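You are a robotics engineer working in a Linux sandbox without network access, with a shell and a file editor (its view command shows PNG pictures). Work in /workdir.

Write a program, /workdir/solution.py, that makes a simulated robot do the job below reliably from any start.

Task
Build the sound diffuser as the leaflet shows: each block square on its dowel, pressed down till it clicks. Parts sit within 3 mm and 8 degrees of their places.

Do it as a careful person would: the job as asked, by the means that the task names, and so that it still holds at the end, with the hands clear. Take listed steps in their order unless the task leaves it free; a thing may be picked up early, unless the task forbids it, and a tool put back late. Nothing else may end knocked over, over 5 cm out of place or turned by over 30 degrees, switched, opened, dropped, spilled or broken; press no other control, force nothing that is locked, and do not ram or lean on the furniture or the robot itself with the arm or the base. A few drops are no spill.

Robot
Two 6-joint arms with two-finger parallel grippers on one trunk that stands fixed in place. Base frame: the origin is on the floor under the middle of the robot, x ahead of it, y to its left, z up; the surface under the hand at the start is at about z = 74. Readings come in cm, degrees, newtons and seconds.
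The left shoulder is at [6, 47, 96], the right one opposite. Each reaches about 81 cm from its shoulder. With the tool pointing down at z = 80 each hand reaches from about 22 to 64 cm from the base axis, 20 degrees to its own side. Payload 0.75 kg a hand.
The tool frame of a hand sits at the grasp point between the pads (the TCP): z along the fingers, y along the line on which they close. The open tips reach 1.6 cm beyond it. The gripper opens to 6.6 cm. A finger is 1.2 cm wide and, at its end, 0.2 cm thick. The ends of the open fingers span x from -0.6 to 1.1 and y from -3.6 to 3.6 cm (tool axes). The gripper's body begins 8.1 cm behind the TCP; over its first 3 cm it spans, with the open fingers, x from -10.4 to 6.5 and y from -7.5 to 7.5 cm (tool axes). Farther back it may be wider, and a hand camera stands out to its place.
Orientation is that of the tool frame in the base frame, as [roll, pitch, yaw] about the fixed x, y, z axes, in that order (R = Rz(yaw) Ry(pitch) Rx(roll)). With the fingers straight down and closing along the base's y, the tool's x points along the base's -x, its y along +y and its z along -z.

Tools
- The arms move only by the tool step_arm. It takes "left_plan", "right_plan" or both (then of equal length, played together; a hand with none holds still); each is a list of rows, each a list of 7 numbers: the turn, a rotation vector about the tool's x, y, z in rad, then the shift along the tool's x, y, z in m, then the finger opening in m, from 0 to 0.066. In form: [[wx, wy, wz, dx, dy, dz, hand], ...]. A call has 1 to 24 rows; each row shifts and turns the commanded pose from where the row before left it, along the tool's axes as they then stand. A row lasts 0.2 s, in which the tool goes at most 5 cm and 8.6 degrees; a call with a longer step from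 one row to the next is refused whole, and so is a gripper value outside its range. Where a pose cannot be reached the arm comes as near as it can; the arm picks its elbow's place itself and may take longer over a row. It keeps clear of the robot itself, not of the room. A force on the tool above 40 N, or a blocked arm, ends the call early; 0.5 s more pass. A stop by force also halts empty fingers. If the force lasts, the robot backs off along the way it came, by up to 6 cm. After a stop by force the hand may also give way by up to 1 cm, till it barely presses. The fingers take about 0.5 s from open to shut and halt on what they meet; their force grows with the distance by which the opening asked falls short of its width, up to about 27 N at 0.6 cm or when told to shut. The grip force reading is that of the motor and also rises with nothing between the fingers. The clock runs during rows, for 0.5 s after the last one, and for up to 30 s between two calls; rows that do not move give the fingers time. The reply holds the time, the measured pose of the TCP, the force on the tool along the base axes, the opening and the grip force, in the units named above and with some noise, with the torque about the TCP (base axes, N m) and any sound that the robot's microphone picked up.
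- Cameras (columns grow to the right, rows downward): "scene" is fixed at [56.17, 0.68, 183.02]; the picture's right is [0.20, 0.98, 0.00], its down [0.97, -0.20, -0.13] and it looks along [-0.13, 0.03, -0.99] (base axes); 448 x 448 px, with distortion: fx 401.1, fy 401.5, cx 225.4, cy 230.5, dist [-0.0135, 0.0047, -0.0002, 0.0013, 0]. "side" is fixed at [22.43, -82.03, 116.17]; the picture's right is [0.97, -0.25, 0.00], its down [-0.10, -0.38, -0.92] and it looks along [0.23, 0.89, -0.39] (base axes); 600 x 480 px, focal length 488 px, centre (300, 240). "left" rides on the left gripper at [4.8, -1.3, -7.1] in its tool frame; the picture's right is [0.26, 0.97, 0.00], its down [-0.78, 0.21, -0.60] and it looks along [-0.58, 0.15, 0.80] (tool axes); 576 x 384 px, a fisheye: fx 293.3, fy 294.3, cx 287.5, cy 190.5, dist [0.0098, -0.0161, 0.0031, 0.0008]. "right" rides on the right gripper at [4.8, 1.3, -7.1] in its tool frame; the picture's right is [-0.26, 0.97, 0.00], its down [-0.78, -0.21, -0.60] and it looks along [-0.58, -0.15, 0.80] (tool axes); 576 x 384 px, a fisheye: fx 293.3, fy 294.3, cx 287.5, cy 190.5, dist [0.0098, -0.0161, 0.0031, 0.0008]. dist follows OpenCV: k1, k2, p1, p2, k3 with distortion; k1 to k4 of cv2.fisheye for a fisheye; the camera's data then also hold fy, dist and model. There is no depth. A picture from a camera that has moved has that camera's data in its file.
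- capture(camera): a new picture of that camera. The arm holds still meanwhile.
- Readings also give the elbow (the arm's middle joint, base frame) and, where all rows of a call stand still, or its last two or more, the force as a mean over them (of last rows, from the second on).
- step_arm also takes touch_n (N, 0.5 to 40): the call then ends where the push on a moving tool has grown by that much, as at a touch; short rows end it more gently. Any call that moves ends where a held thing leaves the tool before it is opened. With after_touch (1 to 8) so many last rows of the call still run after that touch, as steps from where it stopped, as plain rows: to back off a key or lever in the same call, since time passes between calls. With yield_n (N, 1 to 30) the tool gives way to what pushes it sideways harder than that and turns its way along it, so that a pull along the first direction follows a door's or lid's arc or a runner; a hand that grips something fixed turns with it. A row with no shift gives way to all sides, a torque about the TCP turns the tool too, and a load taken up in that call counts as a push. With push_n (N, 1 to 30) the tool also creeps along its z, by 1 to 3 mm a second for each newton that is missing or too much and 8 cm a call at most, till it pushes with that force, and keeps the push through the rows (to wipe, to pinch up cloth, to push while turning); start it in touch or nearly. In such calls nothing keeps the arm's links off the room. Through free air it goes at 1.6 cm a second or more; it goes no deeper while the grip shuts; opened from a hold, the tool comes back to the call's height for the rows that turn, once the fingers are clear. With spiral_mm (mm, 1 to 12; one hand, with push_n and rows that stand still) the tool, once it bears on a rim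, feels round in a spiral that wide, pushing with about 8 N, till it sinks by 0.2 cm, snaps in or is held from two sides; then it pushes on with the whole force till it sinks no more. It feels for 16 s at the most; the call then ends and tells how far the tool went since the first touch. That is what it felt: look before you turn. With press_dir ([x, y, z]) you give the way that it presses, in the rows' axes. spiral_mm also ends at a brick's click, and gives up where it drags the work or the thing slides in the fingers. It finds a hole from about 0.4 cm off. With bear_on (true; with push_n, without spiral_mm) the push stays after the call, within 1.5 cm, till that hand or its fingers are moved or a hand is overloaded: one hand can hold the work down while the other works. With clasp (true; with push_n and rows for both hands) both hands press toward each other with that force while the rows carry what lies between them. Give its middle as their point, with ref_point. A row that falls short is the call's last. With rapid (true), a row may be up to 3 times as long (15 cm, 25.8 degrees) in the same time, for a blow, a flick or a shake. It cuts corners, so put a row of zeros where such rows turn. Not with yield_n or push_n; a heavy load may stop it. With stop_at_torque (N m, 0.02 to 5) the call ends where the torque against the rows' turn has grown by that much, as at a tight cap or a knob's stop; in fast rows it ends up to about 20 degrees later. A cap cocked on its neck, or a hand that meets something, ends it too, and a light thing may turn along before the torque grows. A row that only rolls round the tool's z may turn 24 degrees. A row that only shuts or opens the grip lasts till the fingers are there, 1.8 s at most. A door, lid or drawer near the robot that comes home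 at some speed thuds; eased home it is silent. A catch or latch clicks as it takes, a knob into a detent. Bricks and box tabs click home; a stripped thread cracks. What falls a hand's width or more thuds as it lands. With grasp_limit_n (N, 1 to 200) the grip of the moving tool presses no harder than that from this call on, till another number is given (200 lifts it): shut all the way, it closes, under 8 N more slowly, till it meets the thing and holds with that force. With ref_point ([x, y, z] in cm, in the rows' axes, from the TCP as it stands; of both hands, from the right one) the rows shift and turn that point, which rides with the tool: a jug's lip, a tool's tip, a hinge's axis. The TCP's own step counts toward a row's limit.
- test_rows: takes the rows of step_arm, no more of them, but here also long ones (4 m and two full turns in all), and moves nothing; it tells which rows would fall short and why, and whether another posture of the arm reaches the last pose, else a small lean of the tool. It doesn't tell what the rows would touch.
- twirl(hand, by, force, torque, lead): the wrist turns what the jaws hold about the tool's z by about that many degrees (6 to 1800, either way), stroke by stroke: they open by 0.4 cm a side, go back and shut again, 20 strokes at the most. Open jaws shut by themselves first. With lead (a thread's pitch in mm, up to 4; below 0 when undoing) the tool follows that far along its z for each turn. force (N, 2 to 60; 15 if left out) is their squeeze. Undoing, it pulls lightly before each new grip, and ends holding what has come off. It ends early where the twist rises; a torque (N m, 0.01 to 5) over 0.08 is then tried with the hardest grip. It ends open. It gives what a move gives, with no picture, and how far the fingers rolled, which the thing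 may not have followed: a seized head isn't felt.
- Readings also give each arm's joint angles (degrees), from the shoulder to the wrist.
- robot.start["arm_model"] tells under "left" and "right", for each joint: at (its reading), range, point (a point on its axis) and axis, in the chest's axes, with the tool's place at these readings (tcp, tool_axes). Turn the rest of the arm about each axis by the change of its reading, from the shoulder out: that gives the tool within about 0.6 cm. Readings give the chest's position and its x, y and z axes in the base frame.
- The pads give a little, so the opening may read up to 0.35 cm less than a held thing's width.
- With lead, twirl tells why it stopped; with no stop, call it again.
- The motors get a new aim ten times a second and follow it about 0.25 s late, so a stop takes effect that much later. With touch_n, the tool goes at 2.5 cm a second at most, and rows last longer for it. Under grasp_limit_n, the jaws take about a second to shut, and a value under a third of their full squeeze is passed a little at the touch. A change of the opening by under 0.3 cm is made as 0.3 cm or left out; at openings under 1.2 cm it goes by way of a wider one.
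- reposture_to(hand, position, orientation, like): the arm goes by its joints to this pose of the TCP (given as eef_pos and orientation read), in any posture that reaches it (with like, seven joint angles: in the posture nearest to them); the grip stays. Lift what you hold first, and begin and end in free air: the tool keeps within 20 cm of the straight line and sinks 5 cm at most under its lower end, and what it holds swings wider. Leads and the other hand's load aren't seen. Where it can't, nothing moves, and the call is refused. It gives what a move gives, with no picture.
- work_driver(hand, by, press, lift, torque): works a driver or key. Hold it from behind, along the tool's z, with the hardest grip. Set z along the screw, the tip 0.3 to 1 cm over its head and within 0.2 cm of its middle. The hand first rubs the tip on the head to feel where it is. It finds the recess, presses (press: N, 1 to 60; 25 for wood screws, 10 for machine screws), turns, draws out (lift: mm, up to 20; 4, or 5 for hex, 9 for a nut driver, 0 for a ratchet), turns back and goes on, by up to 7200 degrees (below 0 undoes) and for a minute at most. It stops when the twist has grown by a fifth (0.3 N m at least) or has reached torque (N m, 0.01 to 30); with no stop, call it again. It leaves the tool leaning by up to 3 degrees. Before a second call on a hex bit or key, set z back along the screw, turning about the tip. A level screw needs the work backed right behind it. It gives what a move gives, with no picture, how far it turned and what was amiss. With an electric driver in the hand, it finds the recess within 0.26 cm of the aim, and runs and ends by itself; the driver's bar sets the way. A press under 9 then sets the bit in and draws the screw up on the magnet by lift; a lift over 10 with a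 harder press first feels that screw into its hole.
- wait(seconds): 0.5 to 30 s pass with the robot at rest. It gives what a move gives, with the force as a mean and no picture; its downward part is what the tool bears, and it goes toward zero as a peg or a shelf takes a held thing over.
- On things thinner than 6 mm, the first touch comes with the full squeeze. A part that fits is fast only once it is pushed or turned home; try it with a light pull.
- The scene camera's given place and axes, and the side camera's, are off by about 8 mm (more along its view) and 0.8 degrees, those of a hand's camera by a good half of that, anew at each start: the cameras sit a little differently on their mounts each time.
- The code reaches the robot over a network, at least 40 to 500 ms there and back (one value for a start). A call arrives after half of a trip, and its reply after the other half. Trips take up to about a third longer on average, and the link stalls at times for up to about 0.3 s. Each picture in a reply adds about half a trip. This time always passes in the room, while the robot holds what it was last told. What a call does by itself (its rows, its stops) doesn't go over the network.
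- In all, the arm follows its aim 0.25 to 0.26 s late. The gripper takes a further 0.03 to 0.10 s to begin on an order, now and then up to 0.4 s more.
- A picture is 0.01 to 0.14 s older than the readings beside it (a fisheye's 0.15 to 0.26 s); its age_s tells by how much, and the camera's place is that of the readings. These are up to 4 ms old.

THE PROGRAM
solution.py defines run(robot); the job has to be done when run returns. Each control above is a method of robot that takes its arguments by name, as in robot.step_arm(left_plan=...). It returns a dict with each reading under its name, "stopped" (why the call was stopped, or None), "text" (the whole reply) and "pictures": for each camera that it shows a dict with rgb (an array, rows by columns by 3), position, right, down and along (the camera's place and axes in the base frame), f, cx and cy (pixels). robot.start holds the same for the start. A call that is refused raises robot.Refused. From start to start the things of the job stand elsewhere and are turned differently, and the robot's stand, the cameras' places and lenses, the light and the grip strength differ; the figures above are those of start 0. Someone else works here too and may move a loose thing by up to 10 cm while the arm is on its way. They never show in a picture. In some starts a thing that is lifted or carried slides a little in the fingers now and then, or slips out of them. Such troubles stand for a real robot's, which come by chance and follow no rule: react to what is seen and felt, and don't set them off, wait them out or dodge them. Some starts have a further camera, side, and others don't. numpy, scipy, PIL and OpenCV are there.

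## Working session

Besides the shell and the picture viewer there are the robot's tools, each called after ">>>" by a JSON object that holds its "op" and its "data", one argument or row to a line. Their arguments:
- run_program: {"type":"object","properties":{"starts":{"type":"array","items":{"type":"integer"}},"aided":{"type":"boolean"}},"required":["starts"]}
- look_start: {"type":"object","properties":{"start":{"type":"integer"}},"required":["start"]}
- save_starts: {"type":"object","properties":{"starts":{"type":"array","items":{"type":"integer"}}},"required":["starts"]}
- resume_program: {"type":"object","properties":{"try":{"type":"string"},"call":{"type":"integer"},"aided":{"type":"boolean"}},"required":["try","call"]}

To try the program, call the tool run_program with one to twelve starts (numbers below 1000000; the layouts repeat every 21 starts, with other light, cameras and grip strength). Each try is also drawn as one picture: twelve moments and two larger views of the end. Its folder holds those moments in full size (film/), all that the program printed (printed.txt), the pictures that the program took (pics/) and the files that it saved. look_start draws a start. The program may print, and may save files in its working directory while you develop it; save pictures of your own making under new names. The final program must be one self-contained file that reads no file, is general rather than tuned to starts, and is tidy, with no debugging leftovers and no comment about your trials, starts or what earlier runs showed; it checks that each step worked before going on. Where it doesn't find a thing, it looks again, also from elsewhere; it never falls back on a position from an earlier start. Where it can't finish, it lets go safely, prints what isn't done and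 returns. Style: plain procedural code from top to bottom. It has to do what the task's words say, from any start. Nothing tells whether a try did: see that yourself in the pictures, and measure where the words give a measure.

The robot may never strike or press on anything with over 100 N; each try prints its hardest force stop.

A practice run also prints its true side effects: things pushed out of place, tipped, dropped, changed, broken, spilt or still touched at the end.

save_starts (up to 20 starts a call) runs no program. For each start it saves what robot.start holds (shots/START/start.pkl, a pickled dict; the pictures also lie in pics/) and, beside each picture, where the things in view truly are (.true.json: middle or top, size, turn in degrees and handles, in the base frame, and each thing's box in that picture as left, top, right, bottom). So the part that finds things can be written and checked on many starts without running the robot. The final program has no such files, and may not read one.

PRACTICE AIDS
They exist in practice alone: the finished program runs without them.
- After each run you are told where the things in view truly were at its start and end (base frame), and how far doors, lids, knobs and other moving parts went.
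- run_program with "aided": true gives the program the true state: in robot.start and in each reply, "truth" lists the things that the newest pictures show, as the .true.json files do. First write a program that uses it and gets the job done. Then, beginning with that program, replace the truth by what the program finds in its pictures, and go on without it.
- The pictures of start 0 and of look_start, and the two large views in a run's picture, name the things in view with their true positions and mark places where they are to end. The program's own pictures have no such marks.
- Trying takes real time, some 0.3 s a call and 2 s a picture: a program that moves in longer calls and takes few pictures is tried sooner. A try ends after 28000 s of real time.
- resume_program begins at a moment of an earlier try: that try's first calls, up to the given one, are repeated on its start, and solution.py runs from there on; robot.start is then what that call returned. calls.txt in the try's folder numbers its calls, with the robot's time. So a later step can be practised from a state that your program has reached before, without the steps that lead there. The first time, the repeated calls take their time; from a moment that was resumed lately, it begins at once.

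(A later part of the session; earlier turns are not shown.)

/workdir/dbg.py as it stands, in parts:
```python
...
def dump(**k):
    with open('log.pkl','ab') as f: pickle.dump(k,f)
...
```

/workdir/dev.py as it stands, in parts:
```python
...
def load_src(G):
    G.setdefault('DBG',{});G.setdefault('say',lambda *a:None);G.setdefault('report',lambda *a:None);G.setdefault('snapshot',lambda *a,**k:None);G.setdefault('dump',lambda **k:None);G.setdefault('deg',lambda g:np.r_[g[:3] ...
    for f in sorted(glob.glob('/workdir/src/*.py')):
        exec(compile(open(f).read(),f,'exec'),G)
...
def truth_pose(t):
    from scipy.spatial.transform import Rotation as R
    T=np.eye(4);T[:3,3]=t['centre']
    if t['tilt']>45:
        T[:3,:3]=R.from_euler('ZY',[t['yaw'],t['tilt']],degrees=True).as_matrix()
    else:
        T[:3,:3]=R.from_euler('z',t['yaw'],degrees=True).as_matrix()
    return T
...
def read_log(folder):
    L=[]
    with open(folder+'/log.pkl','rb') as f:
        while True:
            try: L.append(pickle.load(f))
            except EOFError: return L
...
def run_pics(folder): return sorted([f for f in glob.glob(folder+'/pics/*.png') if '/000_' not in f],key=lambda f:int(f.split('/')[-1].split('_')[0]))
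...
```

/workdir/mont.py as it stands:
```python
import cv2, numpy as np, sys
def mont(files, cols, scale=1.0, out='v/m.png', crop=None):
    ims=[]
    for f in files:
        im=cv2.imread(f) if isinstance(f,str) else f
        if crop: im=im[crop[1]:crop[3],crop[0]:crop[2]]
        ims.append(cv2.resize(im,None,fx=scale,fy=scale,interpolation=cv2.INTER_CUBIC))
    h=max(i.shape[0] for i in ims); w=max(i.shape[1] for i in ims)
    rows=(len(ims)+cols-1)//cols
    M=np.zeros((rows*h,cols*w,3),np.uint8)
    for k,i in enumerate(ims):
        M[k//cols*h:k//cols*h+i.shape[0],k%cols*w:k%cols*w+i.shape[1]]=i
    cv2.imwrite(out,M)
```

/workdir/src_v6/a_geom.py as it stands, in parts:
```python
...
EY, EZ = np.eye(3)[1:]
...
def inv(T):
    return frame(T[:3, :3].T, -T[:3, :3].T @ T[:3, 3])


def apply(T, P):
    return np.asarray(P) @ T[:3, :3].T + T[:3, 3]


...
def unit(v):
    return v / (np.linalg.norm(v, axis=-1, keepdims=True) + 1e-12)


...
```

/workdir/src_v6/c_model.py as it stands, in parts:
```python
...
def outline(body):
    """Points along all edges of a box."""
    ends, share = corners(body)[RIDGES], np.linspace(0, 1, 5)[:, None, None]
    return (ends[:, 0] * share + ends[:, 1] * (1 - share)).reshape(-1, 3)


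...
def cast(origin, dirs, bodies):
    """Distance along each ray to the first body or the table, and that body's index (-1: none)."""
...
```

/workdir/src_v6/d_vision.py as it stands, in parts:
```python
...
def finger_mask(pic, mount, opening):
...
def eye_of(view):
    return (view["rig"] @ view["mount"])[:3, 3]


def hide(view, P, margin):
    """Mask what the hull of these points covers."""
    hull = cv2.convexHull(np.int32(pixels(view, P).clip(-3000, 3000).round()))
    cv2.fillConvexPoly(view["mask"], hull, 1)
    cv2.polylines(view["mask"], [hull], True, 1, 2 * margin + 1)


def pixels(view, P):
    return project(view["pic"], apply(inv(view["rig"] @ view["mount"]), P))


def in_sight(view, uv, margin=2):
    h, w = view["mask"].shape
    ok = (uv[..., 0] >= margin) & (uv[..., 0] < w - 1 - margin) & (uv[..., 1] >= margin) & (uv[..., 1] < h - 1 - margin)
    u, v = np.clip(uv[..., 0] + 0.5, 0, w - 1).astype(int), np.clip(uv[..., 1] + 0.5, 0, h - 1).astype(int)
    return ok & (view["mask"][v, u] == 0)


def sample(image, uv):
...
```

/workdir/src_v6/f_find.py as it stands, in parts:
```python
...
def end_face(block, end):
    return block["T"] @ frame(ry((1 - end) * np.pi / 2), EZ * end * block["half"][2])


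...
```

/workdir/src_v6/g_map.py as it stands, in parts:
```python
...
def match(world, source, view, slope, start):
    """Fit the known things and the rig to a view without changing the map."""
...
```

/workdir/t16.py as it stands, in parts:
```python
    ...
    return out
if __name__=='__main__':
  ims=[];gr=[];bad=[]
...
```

View /workdir/v/a.png

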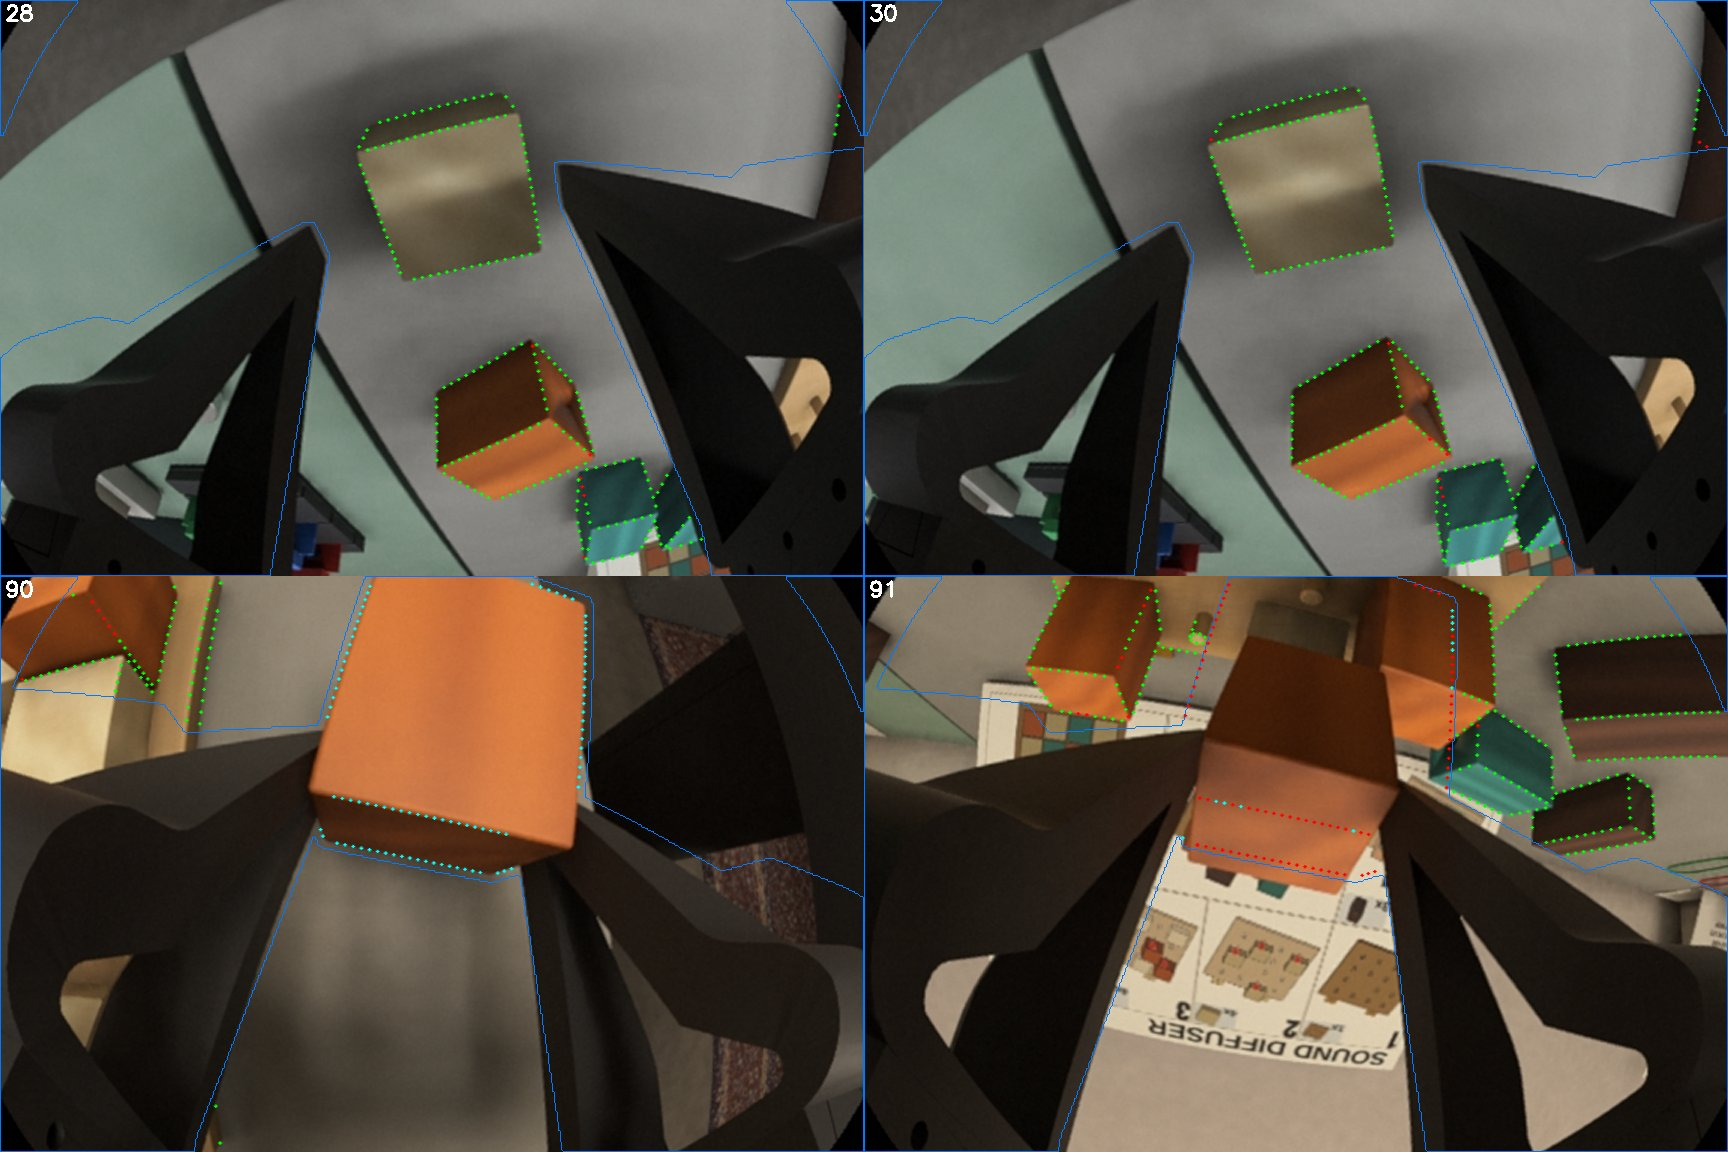

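```bash
cd /workdir && for d in runs/01[6-9]_* runs/022_*; do n=$(grep -c "hold change.*False" $d/out.txt); m=$(grep -c "hold change" $d/out.txt); if [ $n -gt 0 ]; then echo $d $n/$m; grep -n "hold change.*False" $d/out.txt | head -4 | cut -c1-150; fi; done; cat t49.py
```

```text
runs/016_start108 2/114
783:    hold change [0. 0. 0. 0. 0. 0.] False (0, 0, 0) width 4.03
787:    hold change [0. 0. 0. 0. 0. 0.] False (0, 0, 0) width 4.03
runs/016_start113 2/102
337:    hold change [0. 0. 0. 0. 0. 0.] False (0, 0, 0) width 3.97
341:    hold change [0. 0. 0. 0. 0. 0.] False (0, 0, 0) width 3.97
runs/016_start115 3/98
293:    hold change [0. 0. 0. 0. 0. 0.] False (0, 0, 0) width 3.99
297:    hold change [0. 0. 0. 0. 0. 0.] False (0, 0, 0) width 3.99
618:    hold change [0. 0. 0. 0. 0. 0.] False ((83.0, 39.0), 2982.0, 15.0) width 3.93
runs/016_start119 2/100
681:    hold change [0. 0. 0. 0. 0. 0.] False (0, 0, 0) width 4.0
685:    hold change [0. 0. 0. 0. 0. 0.] False (0, 0, 0) width 4.0
runs/016_start120 2/98
613:    hold change [0. 0. 0. 0. 0. 0.] False (0, 0, 0) width 3.92
617:    hold change [0. 0. 0. 0. 0. 0.] False (0, 0, 0) width 3.92
runs/017_start121 1/22
232:    hold change [0. 0. 0. 0. 0. 0.] False (0, 0, 0) width 3.93
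runs/017_start122 6/114
540:    hold change [0. 0. 0. 0. 0. 0.] False (0, 0, 0) width 3.98
544:    hold change [0. 0. 0. 0. 0. 0.] False (0, 0, 0) width 3.98
603:    hold change [0. 0. 0. 0. 0. 0.] False (0, 0, 0) width 3.91
609:    hold change [0. 0. 0. 0. 0. 0.] False (0, 0, 0) width 3.91
runs/017_start123 13/14
107:    hold change [0. 0. 0. 0. 0. 0.] False (0, 0, 0) width 3.94
157:    hold change [0. 0. 0. 0. 0. 0.] False (0, 0, 0) width 3.94
207:    hold change [0. 0. 0. 0. 0. 0.] False (0, 0, 0) width 3.94
212:    hold change [0. 0. 0. 0. 0. 0.] False (0, 0, 0) width 3.94
runs/017_start124 2/18
74:    hold change [0. 0. 0. 0. 0. 0.] False (0, 0, 0) width 3.91
79:    hold change [0. 0. 0. 0. 0. 0.] False (0, 0, 0) width 3.91
runs/017_start125 5/116
384:    hold change [0. 0. 0. 0. 0. 0.] False (0, 0, 0) width 3.93
388:    hold change [0. 0. 0. 0. 0. 0.] False (0, 0, 0) width 3.93
562:    hold change [0. 0. 0. 0. 0. 0.] False (0, 0, 0) width 3.95
796:    hold change [0. 0. 0. 0. 0. 0.] False (0, 0, 0) width 3.95
runs/017_start126 6/123
478:    hold change [0. 0. 0. 0. 0. 0.] False (0, 0, 0) width 4.01
482:    hold change [0. 0. 0. 0. 0. 0.] False (0, 0, 0) width 4.01
652:    hold change [0. 0. 0. 0. 0. 0.] False (0, 0, 0) width 4.0
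659:    hold change [0. 0. 0. 0. 0. 0.] False (0, 0, 0) width 3.93
runs/017_start127 8/14
110:    hold change [0. 0. 0. 0. 0. 0.] False ((85.0, 33.0), 1211.0, 25.0) width 3.99
119:    hold change [0. 0. 0. 0. 0. 0.] False ((57.0, 16.0), 1287.0, 61.0) width 3.99
129:    hold change [0. 0. 0. 0. 0. 0.] False ((84.0, 30.0), 1284.0, 37.0) width 3.99
139:    hold change [0. 0. 0. 0. 0. 0.] False ((84.0, 30.0), 1278.0, 31.0) width 3.99
runs/017_start128 9/18
97:    hold change [0. 0. 0. 0. 0. 0.] False (0, 0, 0) width 3.91
176:    hold change [0. 0. 0. 0. 0. 0.] False (0, 0, 0) width 3.91
217:    hold change [0. 0. 0. 0. 0. 0.] False (0, 0, 0) width 3.95
222:    hold change [0. 0. 0. 0. 0. 0.] False (0, 0, 0) width 3.95
runs/018_start123 1/108
528:    hold change [0. 0. 0. 0. 0. 0.] False ((89.0, 35.0), 2034.0, 198.0) width 3.94
runs/018_start124 2/106
401:    hold change [0. 0. 0. 0. 0. 0.] False (0, 0, 0) width 3.94
419:    hold change [0. 0. 0. 0. 0. 0.] False (0, 0, 0) width 3.94
runs/018_start127 2/113
689:    hold change [0. 0. 0. 0. 0. 0.] False (0, 0, 0) width 4.02
693:    hold change [0. 0. 0. 0. 0. 0.] False (0, 0, 0) width 4.02
runs/018_start129 4/105
644:    hold change [0. 0. 0. 0. 0. 0.] False (0, 0, 0) width 4.07
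648:    hold change [0. 0. 0. 0. 0. 0.] False (0, 0, 0) width 4.07
823:    hold change [0. 0. 0. 0. 0. 0.] False (0, 0, 0) width 3.99
827:    hold change [0. 0. 0. 0. 0. 0.] False (0, 0, 0) width 3.99
runs/018_start130 2/75
370:    hold change [0. 0. 0. 0. 0. 0.] False (0, 0, 0) width 3.96
374:    hold change [0. 0. 0. 0. 0. 0.] False (0, 0, 0) width 3.96
runs/018_start131 1/88
693:    hold change [0. 0. 0. 0. 0. 0.] False (0, 0, 0) width 3.98
runs/019_start200 2/103
107:    hold change [0. 0. 0. 0. 0. 0.] False ((45.0, 19.0), 1020.0, 315.0) width 3.9
139:    hold change [0. 0. 0. 0. 0. 0.] False ((45.0, 18.0), 880.0, 253.0) width 3.9
runs/019_start203 2/107
674:    hold change [0. 0. 0. 0. 0. 0.] False (0, 0, 0) width 3.91
678:    hold change [0. 0. 0. 0. 0. 0.] False (0, 0, 0) width 3.91
runs/019_start204 2/96
658:    hold change [0. 0. 0. 0. 0. 0.] False (0, 0, 0) width 3.94
662:    hold change [0. 0. 0. 0. 0. 0.] False (0, 0, 0) width 3.94
runs/019_start206 2/105
675:    hold change [0. 0. 0. 0. 0. 0.] False (0, 0, 0) width 4.11
679:    hold change [0. 0. 0. 0. 0. 0.] False (0, 0, 0) width 4.1
runs/019_start208 2/101
304:    hold change [0. 0. 0. 0. 0. 0.] False (0, 0, 0) width 4.91
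308:    hold change [0. 0. 0. 0. 0. 0.] False (0, 0, 0) width 4.91
runs/019_start209 4/101
306:    hold change [0. 0. 0. 0. 0. 0.] False (0, 0, 0) width 4.92
310:    hold change [0. 0. 0. 0. 0. 0.] False (0, 0, 0) width 4.92
541:    hold change [0. 0. 0. 0. 0. 0.] False (0, 0, 0) width 4.03
545:    hold change [0. 0. 0. 0. 0. 0.] False (0, 0, 0) width 4.03
runs/019_start210 2/105
492:    hold change [0. 0. 0. 0. 0. 0.] False (0, 0, 0) width 3.9
496:    hold change [0. 0. 0. 0. 0. 0.] False (0, 0, 0) width 3.9
runs/022_start212 84/123
353:    hold change [0. 0. 0. 0. 0. 0.] False ((89.0, 12.0), 2417.0, 143.0) width 3.89
361:    hold change [0. 0. 0. 0. 0. 0.] False ((86.0, 12.0), 2251.0, 83.0) width 3.89
370:    hold change [0. 0. 0. 0. 0. 0.] False ((90.0, 10.0), 2238.0, 115.0) width 3.89
379:    hold change [0. 0. 0. 0. 0. 0.] False ((86.0, 10.0), 2199.0, 85.0) width 3.89
runs/022_start213 2/113
724:    hold change [0. 0. 0. 0. 0. 0.] False (0, 0, 0) width 4.09
728:    hold change [0. 0. 0. 0. 0. 0.] False (0, 0, 0) width 4.09
runs/022_start218 2/94
336:    hold change [0. 0. 0. 0. 0. 0.] False (0, 0, 0) width 3.94
340:    hold change [0. 0. 0. 0. 0. 0.] False (0, 0, 0) width 3.94
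runs/022_start220 2/94
292:    hold change [0. 0. 0. 0. 0. 0.] False (0, 0, 0) width 4.91
296:    hold change [0. 0. 0. 0. 0. 0.] False (0, 0, 0) width 4.91
from dev import *
import re
out=[]
say=lambda *a: out.append(a)
load_src(globals())
rows=[]
for f in sorted(glob.glob('runs/01[689]_*/out.txt')+glob.glob('runs/020*/out.txt')):
    for l in open(f):
        m=re.match(r'\s+\[(\d+)\]',l)
        if m: n=int(m.group(1))
        m=re.search(r'hold change .* (True|False) \(\(([\d.]+), ([\d.]+)\), ([\d.]+), ([\d.]+)\) width ([\d.]+)',l)
        if m and float(m.group(3))/(float(m.group(2))+10)<.66 and float(m.group(6))>3: rows.append((f[:-8],n))
last=None
for F,n in rows:
    if F!=last: L=read_log(F);last=F
    w,arm,pic=restore(F,n,L);out.clear()
    if 'span' not in arm['held']: arm['held']['span']=4
    h0=arm['held']['hold'];view,_=open_view(w,arm,pic);ok=fit_held(w,arm,view);H=arm['held']['hold']
    across = H[:3, np.abs(H[1, :3]).argmax()]
    print(F[5:],n,arm['held']['kind'],ok,' '.join('%d/%d'%(a[4],a[3]) for a in out if 'held' in str(a[0])),'change',deg(gap(h0,H)),'skew',np.degrees(across[[0,2]]*np.sign(across[1])).round(1),'w',arm['width'])
```

```bash
cd /workdir && for s in 214 216 217 218 219 221 223; do echo == $s; grep -B4 "SETBACK" runs/022_start$s/out.txt | grep -v "^ *held\|rival\|try " | cut -c1-330; done
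```

```text
== 214
    hold change [ 0.9 -0.7 -0.2 -0.  -0.2  0.7] True ((92.0, 88.0), 3465.0, 1.0) width 3.93
    station 0 [45.86 12.65 80.2 ] cost 1.2 seat [1.17  inf  inf 1.16]
      travel left [45.87 12.98 94.94] k 2 len 70 risk 0.5 fault 0.00 goal [ 25.98  22.1   92.01  52.44  53.8  -91.62]
      STOP ['clock: 1018.0', "left joints allow a turn about the tool's z of: [220.0, -130.0]", 'stopped in row 11 (left hand): the held thing left the tool; the commanded pose is now the measured one']
SETBACK the left arm was stopped 1018.0
== 216
    hold change [ 0.1  0.1 -0.1 -0.2  0.2  0. ] True ((73.0, 73.0), 2553.0, 0.0) width 3.92
    station 0 [49.78 13.55 77.7 ] cost 4.2 seat [inf 4.2 4.2 inf]
      travel left [49.78 13.8  82.31] k 2 len 40 risk 0.3 fault 0.00 goal [  23.29   41.42   86.11   59.09   49.62 -104.05]
      STOP ['clock: 404.7', "left joints allow a turn about the tool's z of: [80.0, -260.0]", 'stopped in row 11 (left hand): the held thing left the tool; the commanded pose is now the measured one']
SETBACK the left arm was stopped 404.7
--
        tilted brown 0.0 1
      [163] left known 16 right 2 vague [] wrong [] sup 101/105
SETBACK the brown block is not as it was 855.2
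== 217
      travel left [31.65 -2.95 79.7 ] k 2 len 71 risk 0.3 fault 0.00 goal [ 66.25  40.6   84.61 -17.02  36.1   31.22]
      WRONG [('cream', None, ([31.66, -2.96, 75.25]), ([83.,  0.]), 312.0, 875.0)]
      [13] left known 16 right 8 vague [0] wrong [] sup 326/356
SETBACK the cream block is not as it was 66.3
== 218
      [77] right known 16 right 1 vague [] wrong [] sup 123/123
    hover miss [ 6.  -5.2 16.   0.2 -1.4 -0.3] moved [-3.7 -1.2  0.   0.  -0.  -0.4]
      [78] right known 16 right 1 vague [] wrong [] sup 116/119
    hover miss [ 4.8 -2.3 12.   0.5 -1.3 -0.5] moved [-3.8 -1.4 -0.   0.  -0.  -0.5]
SETBACK the fingers met something 507.4
== 219
      [101] left known 15 right 6 vague [] wrong [] sup 198/201
    hold change [-17.4  -0.    9.1   0.2 -69.7  -0.2] True ((63.0, 55.0), 2225.0, 13.0) width 3.91
    line up 1.3 [0. 0. 0.] read [ 0.44  0.23 15.69] seen [53.83  1.05 43.64] turn [-0.5 69.4  0.3] [-0.1  0.3  1. ]
SETBACK a pose is out of the left arm's reach 672.2
--
      [142] right known 16 right 5 vague [] wrong [] sup 169/170
    hover miss [-2.   0.5 -3.7 -0.3  0.3  0.3] moved [-0.   0.  -0.  -0.  -0.   0.1]
    grip miss [-2.  -2.  -3.2 -0.2  0.5  0.1] [2.1 0.6 1.6]
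      STOP ['clock: 990.3', "right joints allow a turn about the tool's z of: [140.0, -200.0]", 'stopped in row 6 (right hand): the held thing left the tool; the commanded pose is now the measured one']
SETBACK the right arm was stopped 990.3
== 221
        tilted cream 0.93 1
      [11] left known 16 right 5 vague [] wrong [] sup 270/281
SETBACK the cream block is not as it was 52.1
--
    hold change [-0.7 -0.3 -0.7  0.3 -0.2  0.4] True ((118.0, 107.0), 4127.0, 4.0) width 3.89
    station 0 [45.08  4.99 78.95] cost 0.0 seat [ inf 0.02  inf  inf]
      travel left [45.04  4.72 88.71] k 2 len 27 risk 0.3 fault 0.00 goal [ 43.89  42.31  58.59  11.91  66.98 -47.53]
      STOP ['clock: 736.2', "left joints allow a turn about the tool's z of: [130.0, -210.0]", 'stopped in row 6 (left hand): the held thing left the tool; the commanded pose is now the measured one']
SETBACK the left arm was stopped 736.2
--
    hold change [19.9  1.1 20.3  1.7  0.1  1.3] True ((95.0, 92.0), 4166.0, 5.0) width 3.89
    station 0 [53.29  5.31 80.2 ] cost 5.3 seat [ inf 5.25  inf  inf]
      travel left [53.34  8.93 89.43] k 2 len 79 risk 4.7 fault 0.00 goal [26.33 42.48 67.8  51.66 54.6  94.65]
      STOP ['clock: 993.4', "left joints allow a turn about the tool's z of: [50.0, -300.0]", 'stopped in row 4 (left hand): the held thing left the tool; the commanded pose is now the measured one']
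SETBACK the left arm was stopped 993.4
== 223
      [31] right known 16 right 5 vague [] wrong [] sup 276/287
    hover miss [ 0.7 -2.1 -0.9 -0.1  0.5  0.3] moved [ 0.3 -0.6 -0.   0.   0.   0.3]
    grip miss [-0.  -2.1 -2.4 -0.1  0.2 -0.4] [-2.6 -1.6  1.6]
      STOP ['clock: 173.8', "right joints allow a turn about the tool's z of: [270.0, -70.0]", 'stopped in row 6 (right hand): the held thing left the tool; the commanded pose is now the measured one']
SETBACK the right arm was stopped 173.8
```

```bash
cd /workdir && python3 - <<'E'
import glob,re,numpy as np
for f in sorted(glob.glob('runs/01[689]_*/out.txt')+glob.glob('runs/022*/out.txt')):
    prev='';n=0;fetch=''
    for l in open(f):
        m=re.match(r'\s+\[(\d+)\]',l)
        if m: n=int(m.group(1))
        if 'FETCH' in l or 'HAUL' in l: fetch=l.split()[3] if 'FETCH' in l else 'haul';k=0
        m=re.search(r'hold change \[(.*?)\] (True|False) (.*)',l)
        if m:
            k+=1
            v=np.array(m.group(1).split(),float)
            if np.linalg.norm(v[:3])>5.5 or abs(v[3:]).max()>5: print(f[5:17],n,fetch,k,v,m.group(2),m.group(3)[:40])
E
```

```text
016_start108 136 teal 1 [ 0.2 -1.3  5.6 -0.  -0.8  0.5] True ((109.0, 105.0), 3125.0, 2.0) width 3.89
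016_start112 93 teal 1 [ 3.6 -3.9  0.1  0.8  5.6  1.6] True ((64.0, 45.0), 2762.0, 2.0) width 3.94
016_start112 167 brown 1 [-14.   -2.9  15.3   0.7  -0.1   0.7] True ((90.0, 90.0), 2740.0, 24.0) width 3.92
016_start116 54 orange 5 [-1.3  0.1 -0.2 -0.1 -6.6  0.3] True ((98.0, 96.0), 2362.0, 0.0) width 3.89
018_start123 73 orange 2 [-0.9  0.   2.4  0.6 -5.4 -0.3] True ((93.0, 88.0), 2104.0, 1.0) width 3.87
018_start127 13 cream 2 [-4.   0.4 14.  -0.5 32.4  0.3] True ((80.0, 47.0), 1451.0, 5.0) width 3.93
018_start127 24 cream 3 [-8.5 -0.1 19.4 -0.1 33.6  0.3] True ((73.0, 69.0), 1264.0, 0.0) width 3.93
018_start127 50 orange 1 [ 0.2 -2.1 24.2  0.4 -0.3 -0.5] True ((86.0, 86.0), 1912.0, 0.0) width 3.9
018_start127 116 teal 2 [-10.    0.3  26.4   0.   -0.7  -1.4] True ((108.0, 108.0), 2658.0, 1.0) width 3.93
018_start129 99 orange 2 [  3.    0.2  28.4   0.3 -11.6   0.1] True ((89.0, 58.0), 1282.0, 3.0) width 3.88
018_start132 51 cream 2 [13.   0.5  8.8 -0.  -9.5  0.4] True ((103.0, 100.0), 2202.0, 7.0) width 3.89
018_start132 62 cream 2 [ 0.3 -0.2  0.8  0.   5.2  0.1] True ((72.0, 68.0), 2426.0, 0.0) width 3.89
018_start133 21 cream 1 [ 3.2  0.9 10.1  0.2 -6.2 -0.2] True ((83.0, 83.0), 1781.0, 1.0) width 3.9
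019_start203 121 teal 1 [ 2.3  0.2  9.7 -0.4 -1.6  0.5] True ((80.0, 78.0), 2305.0, 0.0) width 3.91
019_start207 96 teal 2 [-1.9  0.1  2.1 -0.4 -5.7  0.6] True ((85.0, 85.0), 2638.0, 6.0) width 3.9
019_start208 59 orange 1 [-17.4  -0.2  17.6  -0.5  -0.8   0.6] True ((76.0, 76.0), 1591.0, 0.0) width 3.87
019_start208 176 brown 1 [ 1.5  0.3 15.2  0.2 -0.5 -0. ] True ((89.0, 89.0), 2397.0, 2.0) width 3.92
019_start211 57 orange 1 [-17.3  -1.3  17.8  -1.4   0.    0.7] True ((53.0, 52.0), 1639.0, 0.0) width 3.88
019_start211 109 teal 2 [ 0.5 -0.  21.9  0.2  0.5  0.1] True ((111.0, 110.0), 2991.0, 0.0) width 3.91
022_start212 175 orange 86 [-17.4   0.1  21.9  -0.4 -28.    1. ] True ((90.0, 89.0), 1875.0, 1.0) width 3.89
022_start214 147 teal 2 [ 1.5 -0.1  8.3 -0.3  5.4 -0. ] True ((84.0, 83.0), 3317.0, 10.0) width 3.9
022_start218 165 brown 1 [-9.3 -0.5 14.8  0.7 -0.7 -0.1] True ((64.0, 61.0), 3014.0, 6.0) width 3.94
022_start219 101 teal 6 [-17.4  -0.    9.1   0.2 -69.7  -0.2] True ((63.0, 55.0), 2225.0, 13.0) width 3.91
022_start219 102 teal 7 [17.6  0.  -9.4 -0.3 69.6  0.2] True ((78.0, 78.0), 3537.0, 0.0) width 3.91
022_start219 175 brown 1 [-11.6   2.5  13.4   0.6  -0.1  -1.1] True ((91.0, 91.0), 2858.0, 3.0) width 3.91
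022_start221 32 cream 2 [-3.7  0.   5.   0.2 -6.9 -0.3] True ((70.0, 69.0), 1410.0, 0.0) width 3.89
022_start221 105 teal 1 [-14.2  -0.2  14.6   0.3  -0.5   0.4] True ((88.0, 86.0), 2013.0, 4.0) width 3.89
022_start221 133 teal 2 [-0.   0.2  6.8  0.6 -0.6  0.4] True ((128.0, 119.0), 4378.0, 2.0) width 3.89
022_start221 167 brown 1 [19.9  1.1 20.3  1.7  0.1  1.3] True ((95.0, 92.0), 4166.0, 5.0) width 3.89
022_start223 149 brown 2 [ 3.4 -0.1  5.   0.3 -1.1 -0.2] True ((88.0, 88.0), 3266.0, 8.0) width 3.92
```

```bash
cd /workdir && grep -n -B32 -A22 "SETBACK a pose" runs/022_start219/out.txt | cut -c1-200
```

```text
381-    grip miss [ 1.1  5.2  0.7  0.1 -0.3  0.5] [-3.6 -0.8  2.2]
382-        held 0 3 78.0 77.0 3532.0 0.0
383-      [96] left known 15 right 0 vague [] wrong [] sup 0/0
384-    hold change [ 0.7 -2.7  0.7 -0.2  0.1  0.3] True ((78.0, 77.0), 3532.0, 0.0) width 3.91
385-    station 0 [54.64  3.47 78.95] cost 1.2 seat [ inf  inf 1.19  inf]
386-      travel left [54.41  3.45 87.36] k 2 len 58 risk 0.4 fault 0.00 goal [ 50.6   49.72  57.92 -41.86  50.75  75.83]
387-        held 0 3 78.0 77.0 3504.0 18.0
388-      [97] left known 15 right 2 vague [] wrong [] sup 90/91
389-    hold change [-0.1  0.   0.2 -0.  -0.2  0.1] True ((78.0, 77.0), 3504.0, 18.0) width 3.91
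390-        held 0 3 78.0 78.0 3512.0 6.0
391-      [98] left known 15 right 3 vague [] wrong [] sup 103/106
392-    hold change [-0.   0.   0.   0.   0.1 -0. ] True ((78.0, 78.0), 3512.0, 6.0) width 3.91
393-    line up 5.0 [1.4  0.01 0.  ] read [ 0.27 -1.78 58.89] seen [-0.18 -2.07 58.49] turn [0.5 0.1 0.2] [-2.6  3.1  1. ]
394-        held 0 3 78.0 78.0 3512.0 8.0
395-      [99] left known 15 right 3 vague [] wrong [] sup 102/106
396-    hold change [ 0. -0. -0. -0. -0.  0.] True ((78.0, 78.0), 3512.0, 8.0) width 3.91
397-    line up 5.0 [1.4  0.01 0.  ] read [ 0.82 -1.27 57.35] seen [ 0.32 -1.37 57.4 ] turn [ 0.3  0.1 -0.1] [-2.3  1.3  0.1]
398-    level 5.0 foot [ 1.9   0.76 44.25] [-3.   3.3  0.1] True 0
399-        held 0 3 66.0 64.0 3132.0 7.0
400-      [100] left known 15 right 5 vague [] wrong [] sup 147/148
401-    hold change [-0.1  0.   0.   0.   0.   0. ] True ((66.0, 64.0), 3132.0, 7.0) width 3.91
402-    line up 2.5 [0.69 1.41 0.  ] read [ 0.96 -1.01 32.55] seen [ 0.94 -1.27 32.1 ] turn [0.1 0.2 0. ] [-0.9  1.6  0.4]
403-    level 2.5 foot [ 0.44  0.23 15.69] [-0.1  0.3  1. ] True 0
404-        held 0 3 41.0 35.0 2231.0 6.0
405-        held 0 0 41.0 35.0 2231.0 6.0
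406-        held 0.7 0 61.0 14.0 1914.0 4.0
407-        held 1.4 0 57.0 13.0 1644.0 4.0
408-        held None 0 63.0 55.0 2225.0 13.0
409-        held 0 0 41.0 35.0 2230.0 6.0
410-      [101] left known 15 right 6 vague [] wrong [] sup 198/201
411-    hold change [-17.4  -0.    9.1   0.2 -69.7  -0.2] True ((63.0, 55.0), 2225.0, 13.0) width 3.91
412-    line up 1.3 [0. 0. 0.] read [ 0.44  0.23 15.69] seen [53.83  1.05 43.64] turn [-0.5 69.4  0.3] [-0.1  0.3  1. ]
413:SETBACK a pose is out of the left arm's reach 672.2
414-    station 1 [48.   22.   77.75] cost 5.3 seat [9.12  inf  inf  inf]
415-      travel left [47.42 21.83 82.26] k 2 len 49 risk 0.7 fault 0.00 goal [ 38.8   29.98  98.17 -28.77  43.24 -97.41]
416-        held 0 3 63.0 34.0 2217.0 3.0
417-        held 0 0 63.0 34.0 2217.0 3.0
418-        held 0.7 0 61.0 32.0 2136.0 0.0
419-        held 1.4 0 55.0 24.0 1763.0 0.0
420-        held None 0 78.0 78.0 3537.0 0.0
421-      WRONG [('board', None, ([48.4, -2.9, 74.6]), ([33.,  5.]), 173.0, 30.0)]
422-      [102] left known 6 right 2 vague [] wrong [] sup 112/119
423-    hold change [17.6  0.  -9.4 -0.3 69.6  0.2] True ((78.0, 78.0), 3537.0, 0.0) width 3.91
424-    set down miss [ 2.4  0.3 -0.4  0.  -0.8 -0.2] [3.6 0.3 7.1]
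425-      [103] left known 16 right 9 vague [0] wrong [] sup 283/327
426-      [104] scene known 16 right 13 vague [14] wrong [] sup 164/186
427-  FETCH (0, 0) teal [47.83 21.92 77.75] [0. 0. 1.] cost 1.0 left grip [-0.17  0.    2.41] [ 0.57  0.   -0.82] [-0.82  0.   -0.57] onward 0.7 clock 693.9
428-      travel left [47.66 21.87 84.7 ] k 2 len 45 risk 0.4 fault 0.00 goal [ 41.91  27.04 101.98 -43.55  43.5   96.64]
429-      [105] left known 16 right 3 vague [] wrong [] sup 169/169
430-    hover miss [ 4.7 -1.9 -2.6 -0.1 -0.1  0.1] moved [ 0.5  0.6  0.   0.  -0.  -0. ]
431-      [106] left known 16 right 3 vague [] wrong [] sup 172/172
432-    hover miss [ 2.2 -3.6  0.3 -0.1 -0.5  0.1] moved [ 0.5  0.6  0.   0.  -0.   0. ]
433-    grip miss [ 1.5  1.1 -0.8  0.1 -0.4  0.1] [-2.8  2.4  1.3]
434-        held 0 3 104.0 104.0 3188.0 0.0
435-      [107] left known 15 right 2 vague [] wrong [] sup 44/44
```

```bash
cd /workdir && cat > t51.py <<'E'
# collect rectified end faces (hand cameras) with their true class from aided runs
from dev import *
import sys
load_src(globals())
out=[]
for F in sorted(glob.glob('runs/01[68]_*'))+['runs/022_start215']:
    L=read_log(F);pics=run_pics(F);B={l['n']:l for l in L if l['what']=='before'};k=0
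    for l in L:
        if l['what']!='look' or l['source']=='scene': continue
        n=l['n']
        things=[t for t in l['things'] if t['state'] in('loose','seated')]
        cand=[t for t in things if t['kind']!='board' and not t['cell'] and t['level']]
        if not cand: continue
        pic=dict(B[n]['pic'],rgb=cv2.imread(pics[n])[...,::-1].copy())
        mask=finger_mask(pic,l['mount'],l['arm']['width'])
        view={'pic':pic,'rig':l['rig'],'mount':l['mount'],'mask':mask}
        if l['arm']['held']: hide(view,outline(dict(l['arm']['held'],T=l['rig']@l['arm']['held']['hold'])),4)
        soft=cv2.GaussianBlur(pic['rgb'].astype(np.float32),(0,0),0.6)+4
        eye=eye_of(view);bodies=things+([l['leaflet']] if l['leaflet'] else [])
        for t in cand:
            if l['truth']:
                c=[x for x in l['truth'] if x['name'].startswith(t['kind']) and np.linalg.norm(np.array(x['centre'])-t['T'][:3,3])<1.5]
                if not c: continue
                z=truth_pose(c[0])[:3,2]
                if c[0]['tilt']>135: z=-EZ
            elif t['kind']=='cream': z=EZ
            else: continue
            d=z@t['T'][:3,2]
            if abs(d)<.8: continue
            for end in(-1,1):
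                T=end_face(t,end);way=eye-T[:3,3]
                depth=2*1.25*pic['f']*(way@T[:3,2])/(way@way)
                if depth<5: continue
                g=(np.arange(40)-19.5)*.1
                P=apply(T,np.stack(np.meshgrid(g,g,[0]),-1).reshape(40,40,3));uv=pixels(view,P)
                Q=P[7:33:4,7:33:4].reshape(-1,3)
                if not in_sight(view,uv[7:33,7:33]).all() or (cast(eye,unit(Q-eye),bodies)[0]<np.linalg.norm(Q-eye,axis=1)-.3).any(): continue
                out.append(dict(F=F,n=n,kind=t['kind'],number=t['number'],hole=bool(end*d<0),depth=depth,dist=np.linalg.norm(way),cos=unit(way)@T[:3,2],up=T[2,2],patch=sample(soft,uv).astype(np.float16),eye=apply(inv(T),eye)));k+=1
    print(F,k,flush=True)
pickle.dump(out,open('faces.pkl','wb'))
E
time python3 t51.py
```

```text
Traceback (most recent call last):
  File "/workdir/t51.py", line 12, in <module>
    cand=[t for t in things if t['kind']!='board' and not t['cell'] and t['level']]
                                                                        ~^^^^^^^^^
KeyError: 'level'

real	0m0.611s
user	0m0.668s
sys	0m0.116s
```

```bash
cd /workdir && sed -i "s/and t\['level'\]\]/and t.get('level',True)]/" t51.py && time python3 t51.py | tr '\n' ' '
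```

```text
runs/016_start100 96 runs/016_start108 152 runs/016_start109 133 runs/016_start112 84 runs/016_start113 96 runs/016_start114 91 runs/016_start115 107 runs/016_start116 187 runs/016_start117 127 runs/016_start118 126 runs/016_start119 100 runs/016_start120 116 runs/018_start121 139 runs/018_start123 167 runs/018_start124 124 runs/018_start127 159 runs/018_start128 114 runs/018_start129 169 runs/018_start130 185 runs/018_start131 167 runs/018_start132 138 runs/018_start133 122 runs/022_start215 71 
real	0m55.236s
user	0m51.557s
sys	0m2.685s
```

```bash
cd /workdir && cat > t52.py <<'E'
from dev import *
D=pickle.load(open('faces.pkl','rb'))
def old(p):
    l=np.log(p.astype(np.float32).sum(-1));l=cv2.resize(l[7:33,7:33],(6,6),interpolation=cv2.INTER_AREA).ravel()
    A=np.c_[np.ones(36),np.indices((6,6)).reshape(2,-1).T];return (l-A@np.linalg.lstsq(A,l,rcond=None)[0]).std()
for d in D: d['s']=old(d['patch'])
def tile(d):
    p=d['patch'].astype(np.float32);p=np.clip(p/np.percentile(p.max(-1),98)*230,0,255).astype(np.uint8)[...,::-1]
    im=cv2.resize(p,(96,96),interpolation=cv2.INTER_CUBIC);im=cv2.copyMakeBorder(im,12,0,0,2,0)
    cv2.putText(im,'%d %.2f'%(d['depth'],d['s']),(0,10),0,.4,(255,255,255));return im
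rng=np.random.default_rng(0)
H=[d for d in D if d['hole'] and d['depth']>8];T=[d for d in D if not d['hole'] and d['depth']>8]
print(len(H),len(T),np.mean([d['s']<.075 for d in H]),np.mean([d['s']>.075 for d in T]))
if __name__=='__main__':
    rows=[]
    for S in ([H[i] for i in rng.permutation(len(H))[:32]],sorted(H,key=lambda d:d['s'])[:32],sorted([d for d in T if '215' not in d['F']],key=lambda d:-d['s'])[:48],sorted([d for d in T if '215' in d['F']],key=lambda d:-d['s'])[:16]):
        S=sorted(S,key=lambda d:-d['depth'])
        for k in range(0,len(S),16): rows.append(np.hstack([tile(d) for d in S[k:k+16]]))
    cv2.imwrite('v/a.png',np.vstack(rows))
E
python3 t52.py
```

```text
906 1583 0.0684326710816777 0.032217308907138344
```

View /workdir/v/a.png

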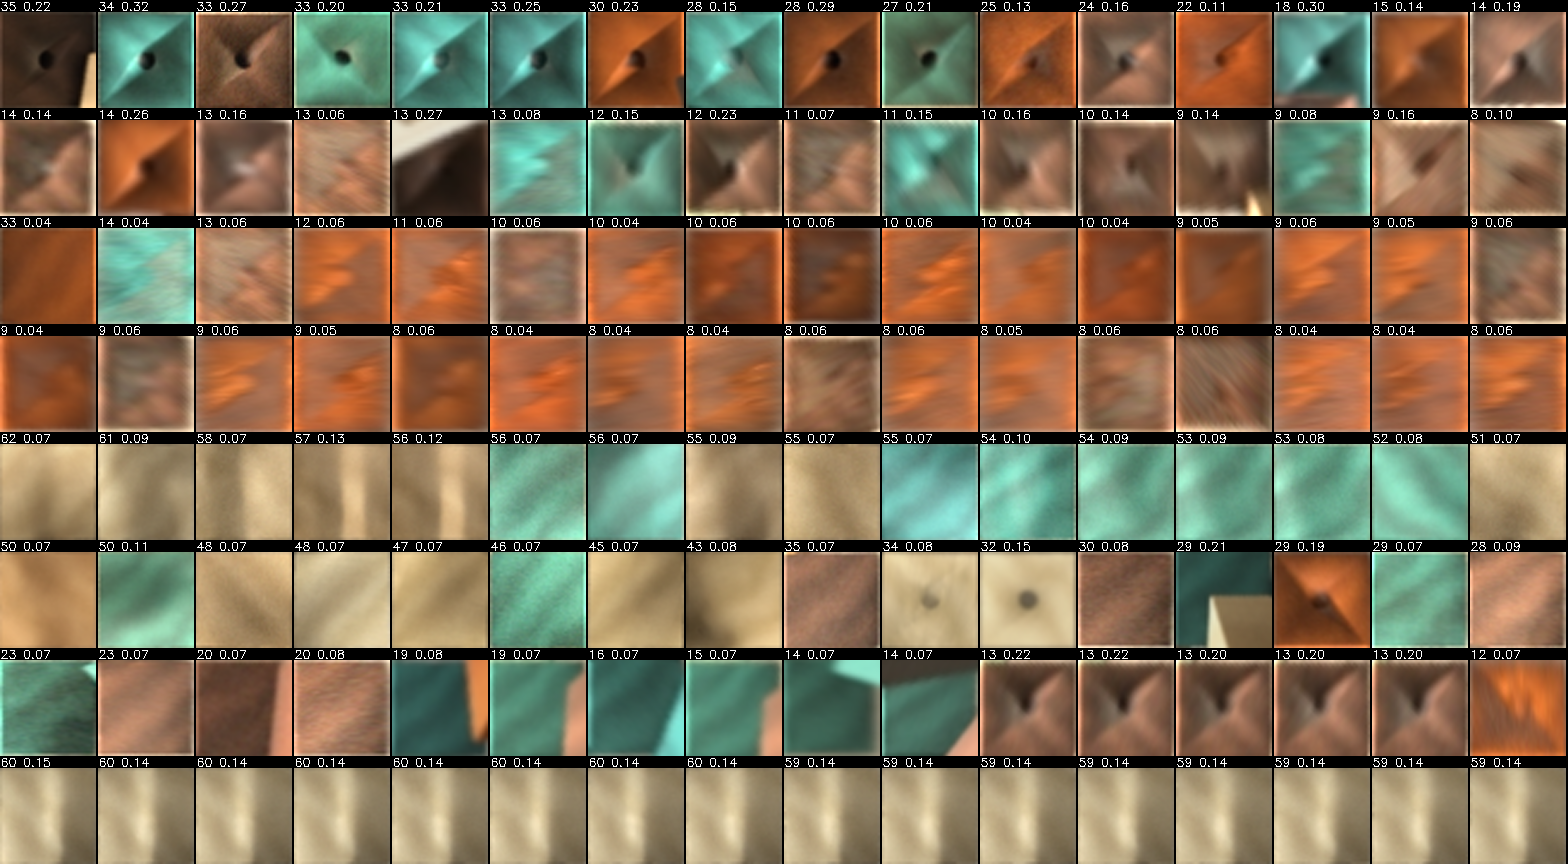

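```bash
cd /workdir && cat > t53.py <<'E'
from t52 import *
def feats(p):
    l=np.log(p.astype(np.float32).sum(-1));f={}
    for nm,h,m in(('a',13,6),('b',10,6),('c',10,8),('d',8,6),('e',13,9)):
        q=cv2.resize(l[20-h:20+h,20-h:20+h],(m,m),interpolation=cv2.INTER_AREA)
        gx=(q[1:,1:]+q[:-1,1:]-q[1:,:-1]-q[:-1,:-1]).ravel()/2;gy=(q[1:,1:]+q[1:,:-1]-q[:-1,1:]-q[:-1,:-1]).ravel()/2
        e=np.linalg.eigvalsh(np.cov(gx,gy));f['min'+nm]=np.sqrt(e[0])
        i,j=np.indices((m,m)).reshape(2,-1)/m-.5
        for deg in(2,3):
            A=np.stack([i**a*j**b for a in range(deg+1) for b in range(deg+1-a)],1);f['poly%d'%deg+nm]=(q.ravel()-A@np.linalg.lstsq(A,q.ravel(),rcond=None)[0]).std()
    return f
for d in D: d['f']=dict(feats(d['patch']),old=d['s'])
D=[d for d in D if not(d['depth']>25 and not d['hole'] and d['f']['mina']>.06) and not(d['depth']>25 and d['hole'] and d['s']<.05)]
if __name__=='__main__':
  for k in D[0]['f']:
    s='%7s'%k
    for lo,hi in((7,10),(10,14),(14,22),(22,99)):
        h=np.array([d['f'][k] for d in D if d['hole'] and lo<=d['depth']<hi]);t=np.array([d['f'][k] for d in D if not d['hole'] and lo<=d['depth']<hi])
        th=min(np.r_[h,t],key=lambda x:(h<x).mean()+(t>=x).mean())
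        s+=' | th %.3f err %4.1f %4.1f h2 %.3f t99 %.3f'%(th,100*(h<th).mean(),100*(t>=th).mean(),np.percentile(h,2),np.percentile(t,99))
    print(s,'| 215: %.3f'%max(d['f'][k] for d in D if '215' in d['F']))
E
python3 t53.py
```

```text
906 1583 0.0684326710816777 0.032217308907138344
   mina | th 0.027 err  2.5  2.1 h2 0.024 t99 0.031 | th 0.037 err  0.7  2.1 h2 0.039 t99 0.133 | th 0.047 err  0.4  0.2 h2 0.062 t99 0.033 | th 0.054 err  0.0  0.1 h2 0.081 t99 0.043 | 215: 0.044
 poly2a | th 0.051 err  9.3  1.4 h2 0.034 t99 0.054 | th 0.058 err  3.8  2.5 h2 0.051 t99 0.183 | th 0.067 err  0.8  0.0 h2 0.078 t99 0.056 | th 0.073 err  0.0  1.2 h2 0.082 t99 0.074 | 215: 0.097
 poly3a | th 0.040 err 13.7  0.3 h2 0.024 t99 0.039 | th 0.046 err  7.3  2.1 h2 0.038 t99 0.141 | th 0.052 err  1.1  0.0 h2 0.061 t99 0.044 | th 0.065 err  1.2  0.0 h2 0.066 t99 0.063 | 215: 0.065
   minb | th 0.025 err  2.5  0.7 h2 0.022 t99 0.023 | th 0.034 err  1.4  2.5 h2 0.037 t99 0.131 | th 0.032 err  0.0  0.0 h2 0.060 t99 0.028 | th 0.056 err  0.0  0.0 h2 0.087 t99 0.033 | 215: 0.036
 poly2b | th 0.043 err  5.6  4.9 h2 0.032 t99 0.051 | th 0.054 err  3.5  2.5 h2 0.045 t99 0.192 | th 0.064 err  0.4  0.0 h2 0.080 t99 0.051 | th 0.070 err  0.0  0.7 h2 0.093 t99 0.063 | 215: 0.082
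 poly3b | th 0.027 err  2.5  1.0 h2 0.025 t99 0.027 | th 0.035 err  1.7  2.8 h2 0.036 t99 0.140 | th 0.039 err  0.4  0.0 h2 0.058 t99 0.035 | th 0.048 err  0.0  0.0 h2 0.078 t99 0.041 | 215: 0.043
   minc | th 0.022 err  2.5  1.0 h2 0.019 t99 0.021 | th 0.030 err  1.4  2.5 h2 0.033 t99 0.117 | th 0.042 err  0.4  0.0 h2 0.053 t99 0.026 | th 0.054 err  0.0  0.0 h2 0.080 t99 0.027 | 215: 0.030
 poly2c | th 0.044 err  5.0  5.2 h2 0.038 t99 0.053 | th 0.055 err  2.8  2.5 h2 0.050 t99 0.204 | th 0.070 err  0.4  0.0 h2 0.087 t99 0.054 | th 0.077 err  0.0  0.6 h2 0.101 t99 0.067 | 215: 0.087
 poly3c | th 0.030 err  1.9  0.7 h2 0.030 t99 0.030 | th 0.041 err  1.7  2.5 h2 0.042 t99 0.154 | th 0.044 err  0.4  0.0 h2 0.065 t99 0.039 | th 0.058 err  0.0  0.0 h2 0.084 t99 0.047 | 215: 0.049
   mind | th 0.023 err  3.1  0.7 h2 0.020 t99 0.022 | th 0.030 err  1.0  2.5 h2 0.032 t99 0.122 | th 0.039 err  0.4  0.0 h2 0.054 t99 0.025 | th 0.059 err  0.0  0.0 h2 0.079 t99 0.027 | 215: 0.031
 poly2d | th 0.041 err  6.8  1.4 h2 0.028 t99 0.042 | th 0.050 err  4.2  2.5 h2 0.041 t99 0.186 | th 0.059 err  0.4  0.0 h2 0.075 t99 0.044 | th 0.066 err  0.0  0.0 h2 0.092 t99 0.049 | 215: 0.064
 poly3d | th 0.018 err  0.6  1.0 h2 0.022 t99 0.018 | th 0.028 err  2.1  2.5 h2 0.028 t99 0.124 | th 0.038 err  0.4  0.0 h2 0.044 t99 0.026 | th 0.048 err  0.0  0.0 h2 0.067 t99 0.027 | 215: 0.027
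   mine | th 0.023 err  2.5  2.1 h2 0.021 t99 0.025 | th 0.035 err  0.7  2.1 h2 0.037 t99 0.116 | th 0.042 err  0.4  0.0 h2 0.058 t99 0.032 | th 0.050 err  0.0  0.0 h2 0.075 t99 0.033 | 215: 0.034
 poly2e | th 0.056 err  9.3  1.4 h2 0.040 t99 0.057 | th 0.061 err  2.1  2.5 h2 0.059 t99 0.199 | th 0.078 err  0.8  0.2 h2 0.087 t99 0.068 | th 0.083 err  0.0  1.0 h2 0.094 t99 0.082 | 215: 0.102
 poly3e | th 0.042 err  6.2  4.2 h2 0.030 t99 0.044 | th 0.049 err  3.1  3.2 h2 0.046 t99 0.160 | th 0.053 err  0.4  0.5 h2 0.071 t99 0.052 | th 0.074 err  0.8  0.1 h2 0.079 t99 0.071 | 215: 0.074
    old | th 0.054 err  7.5  1.7 h2 0.038 t99 0.057 | th 0.058 err  2.1  2.5 h2 0.058 t99 0.201 | th 0.080 err  1.1  0.0 h2 0.088 t99 0.073 | th 0.084 err  0.4  5.2 h2 0.091 t99 0.141 | 215: 0.146
```

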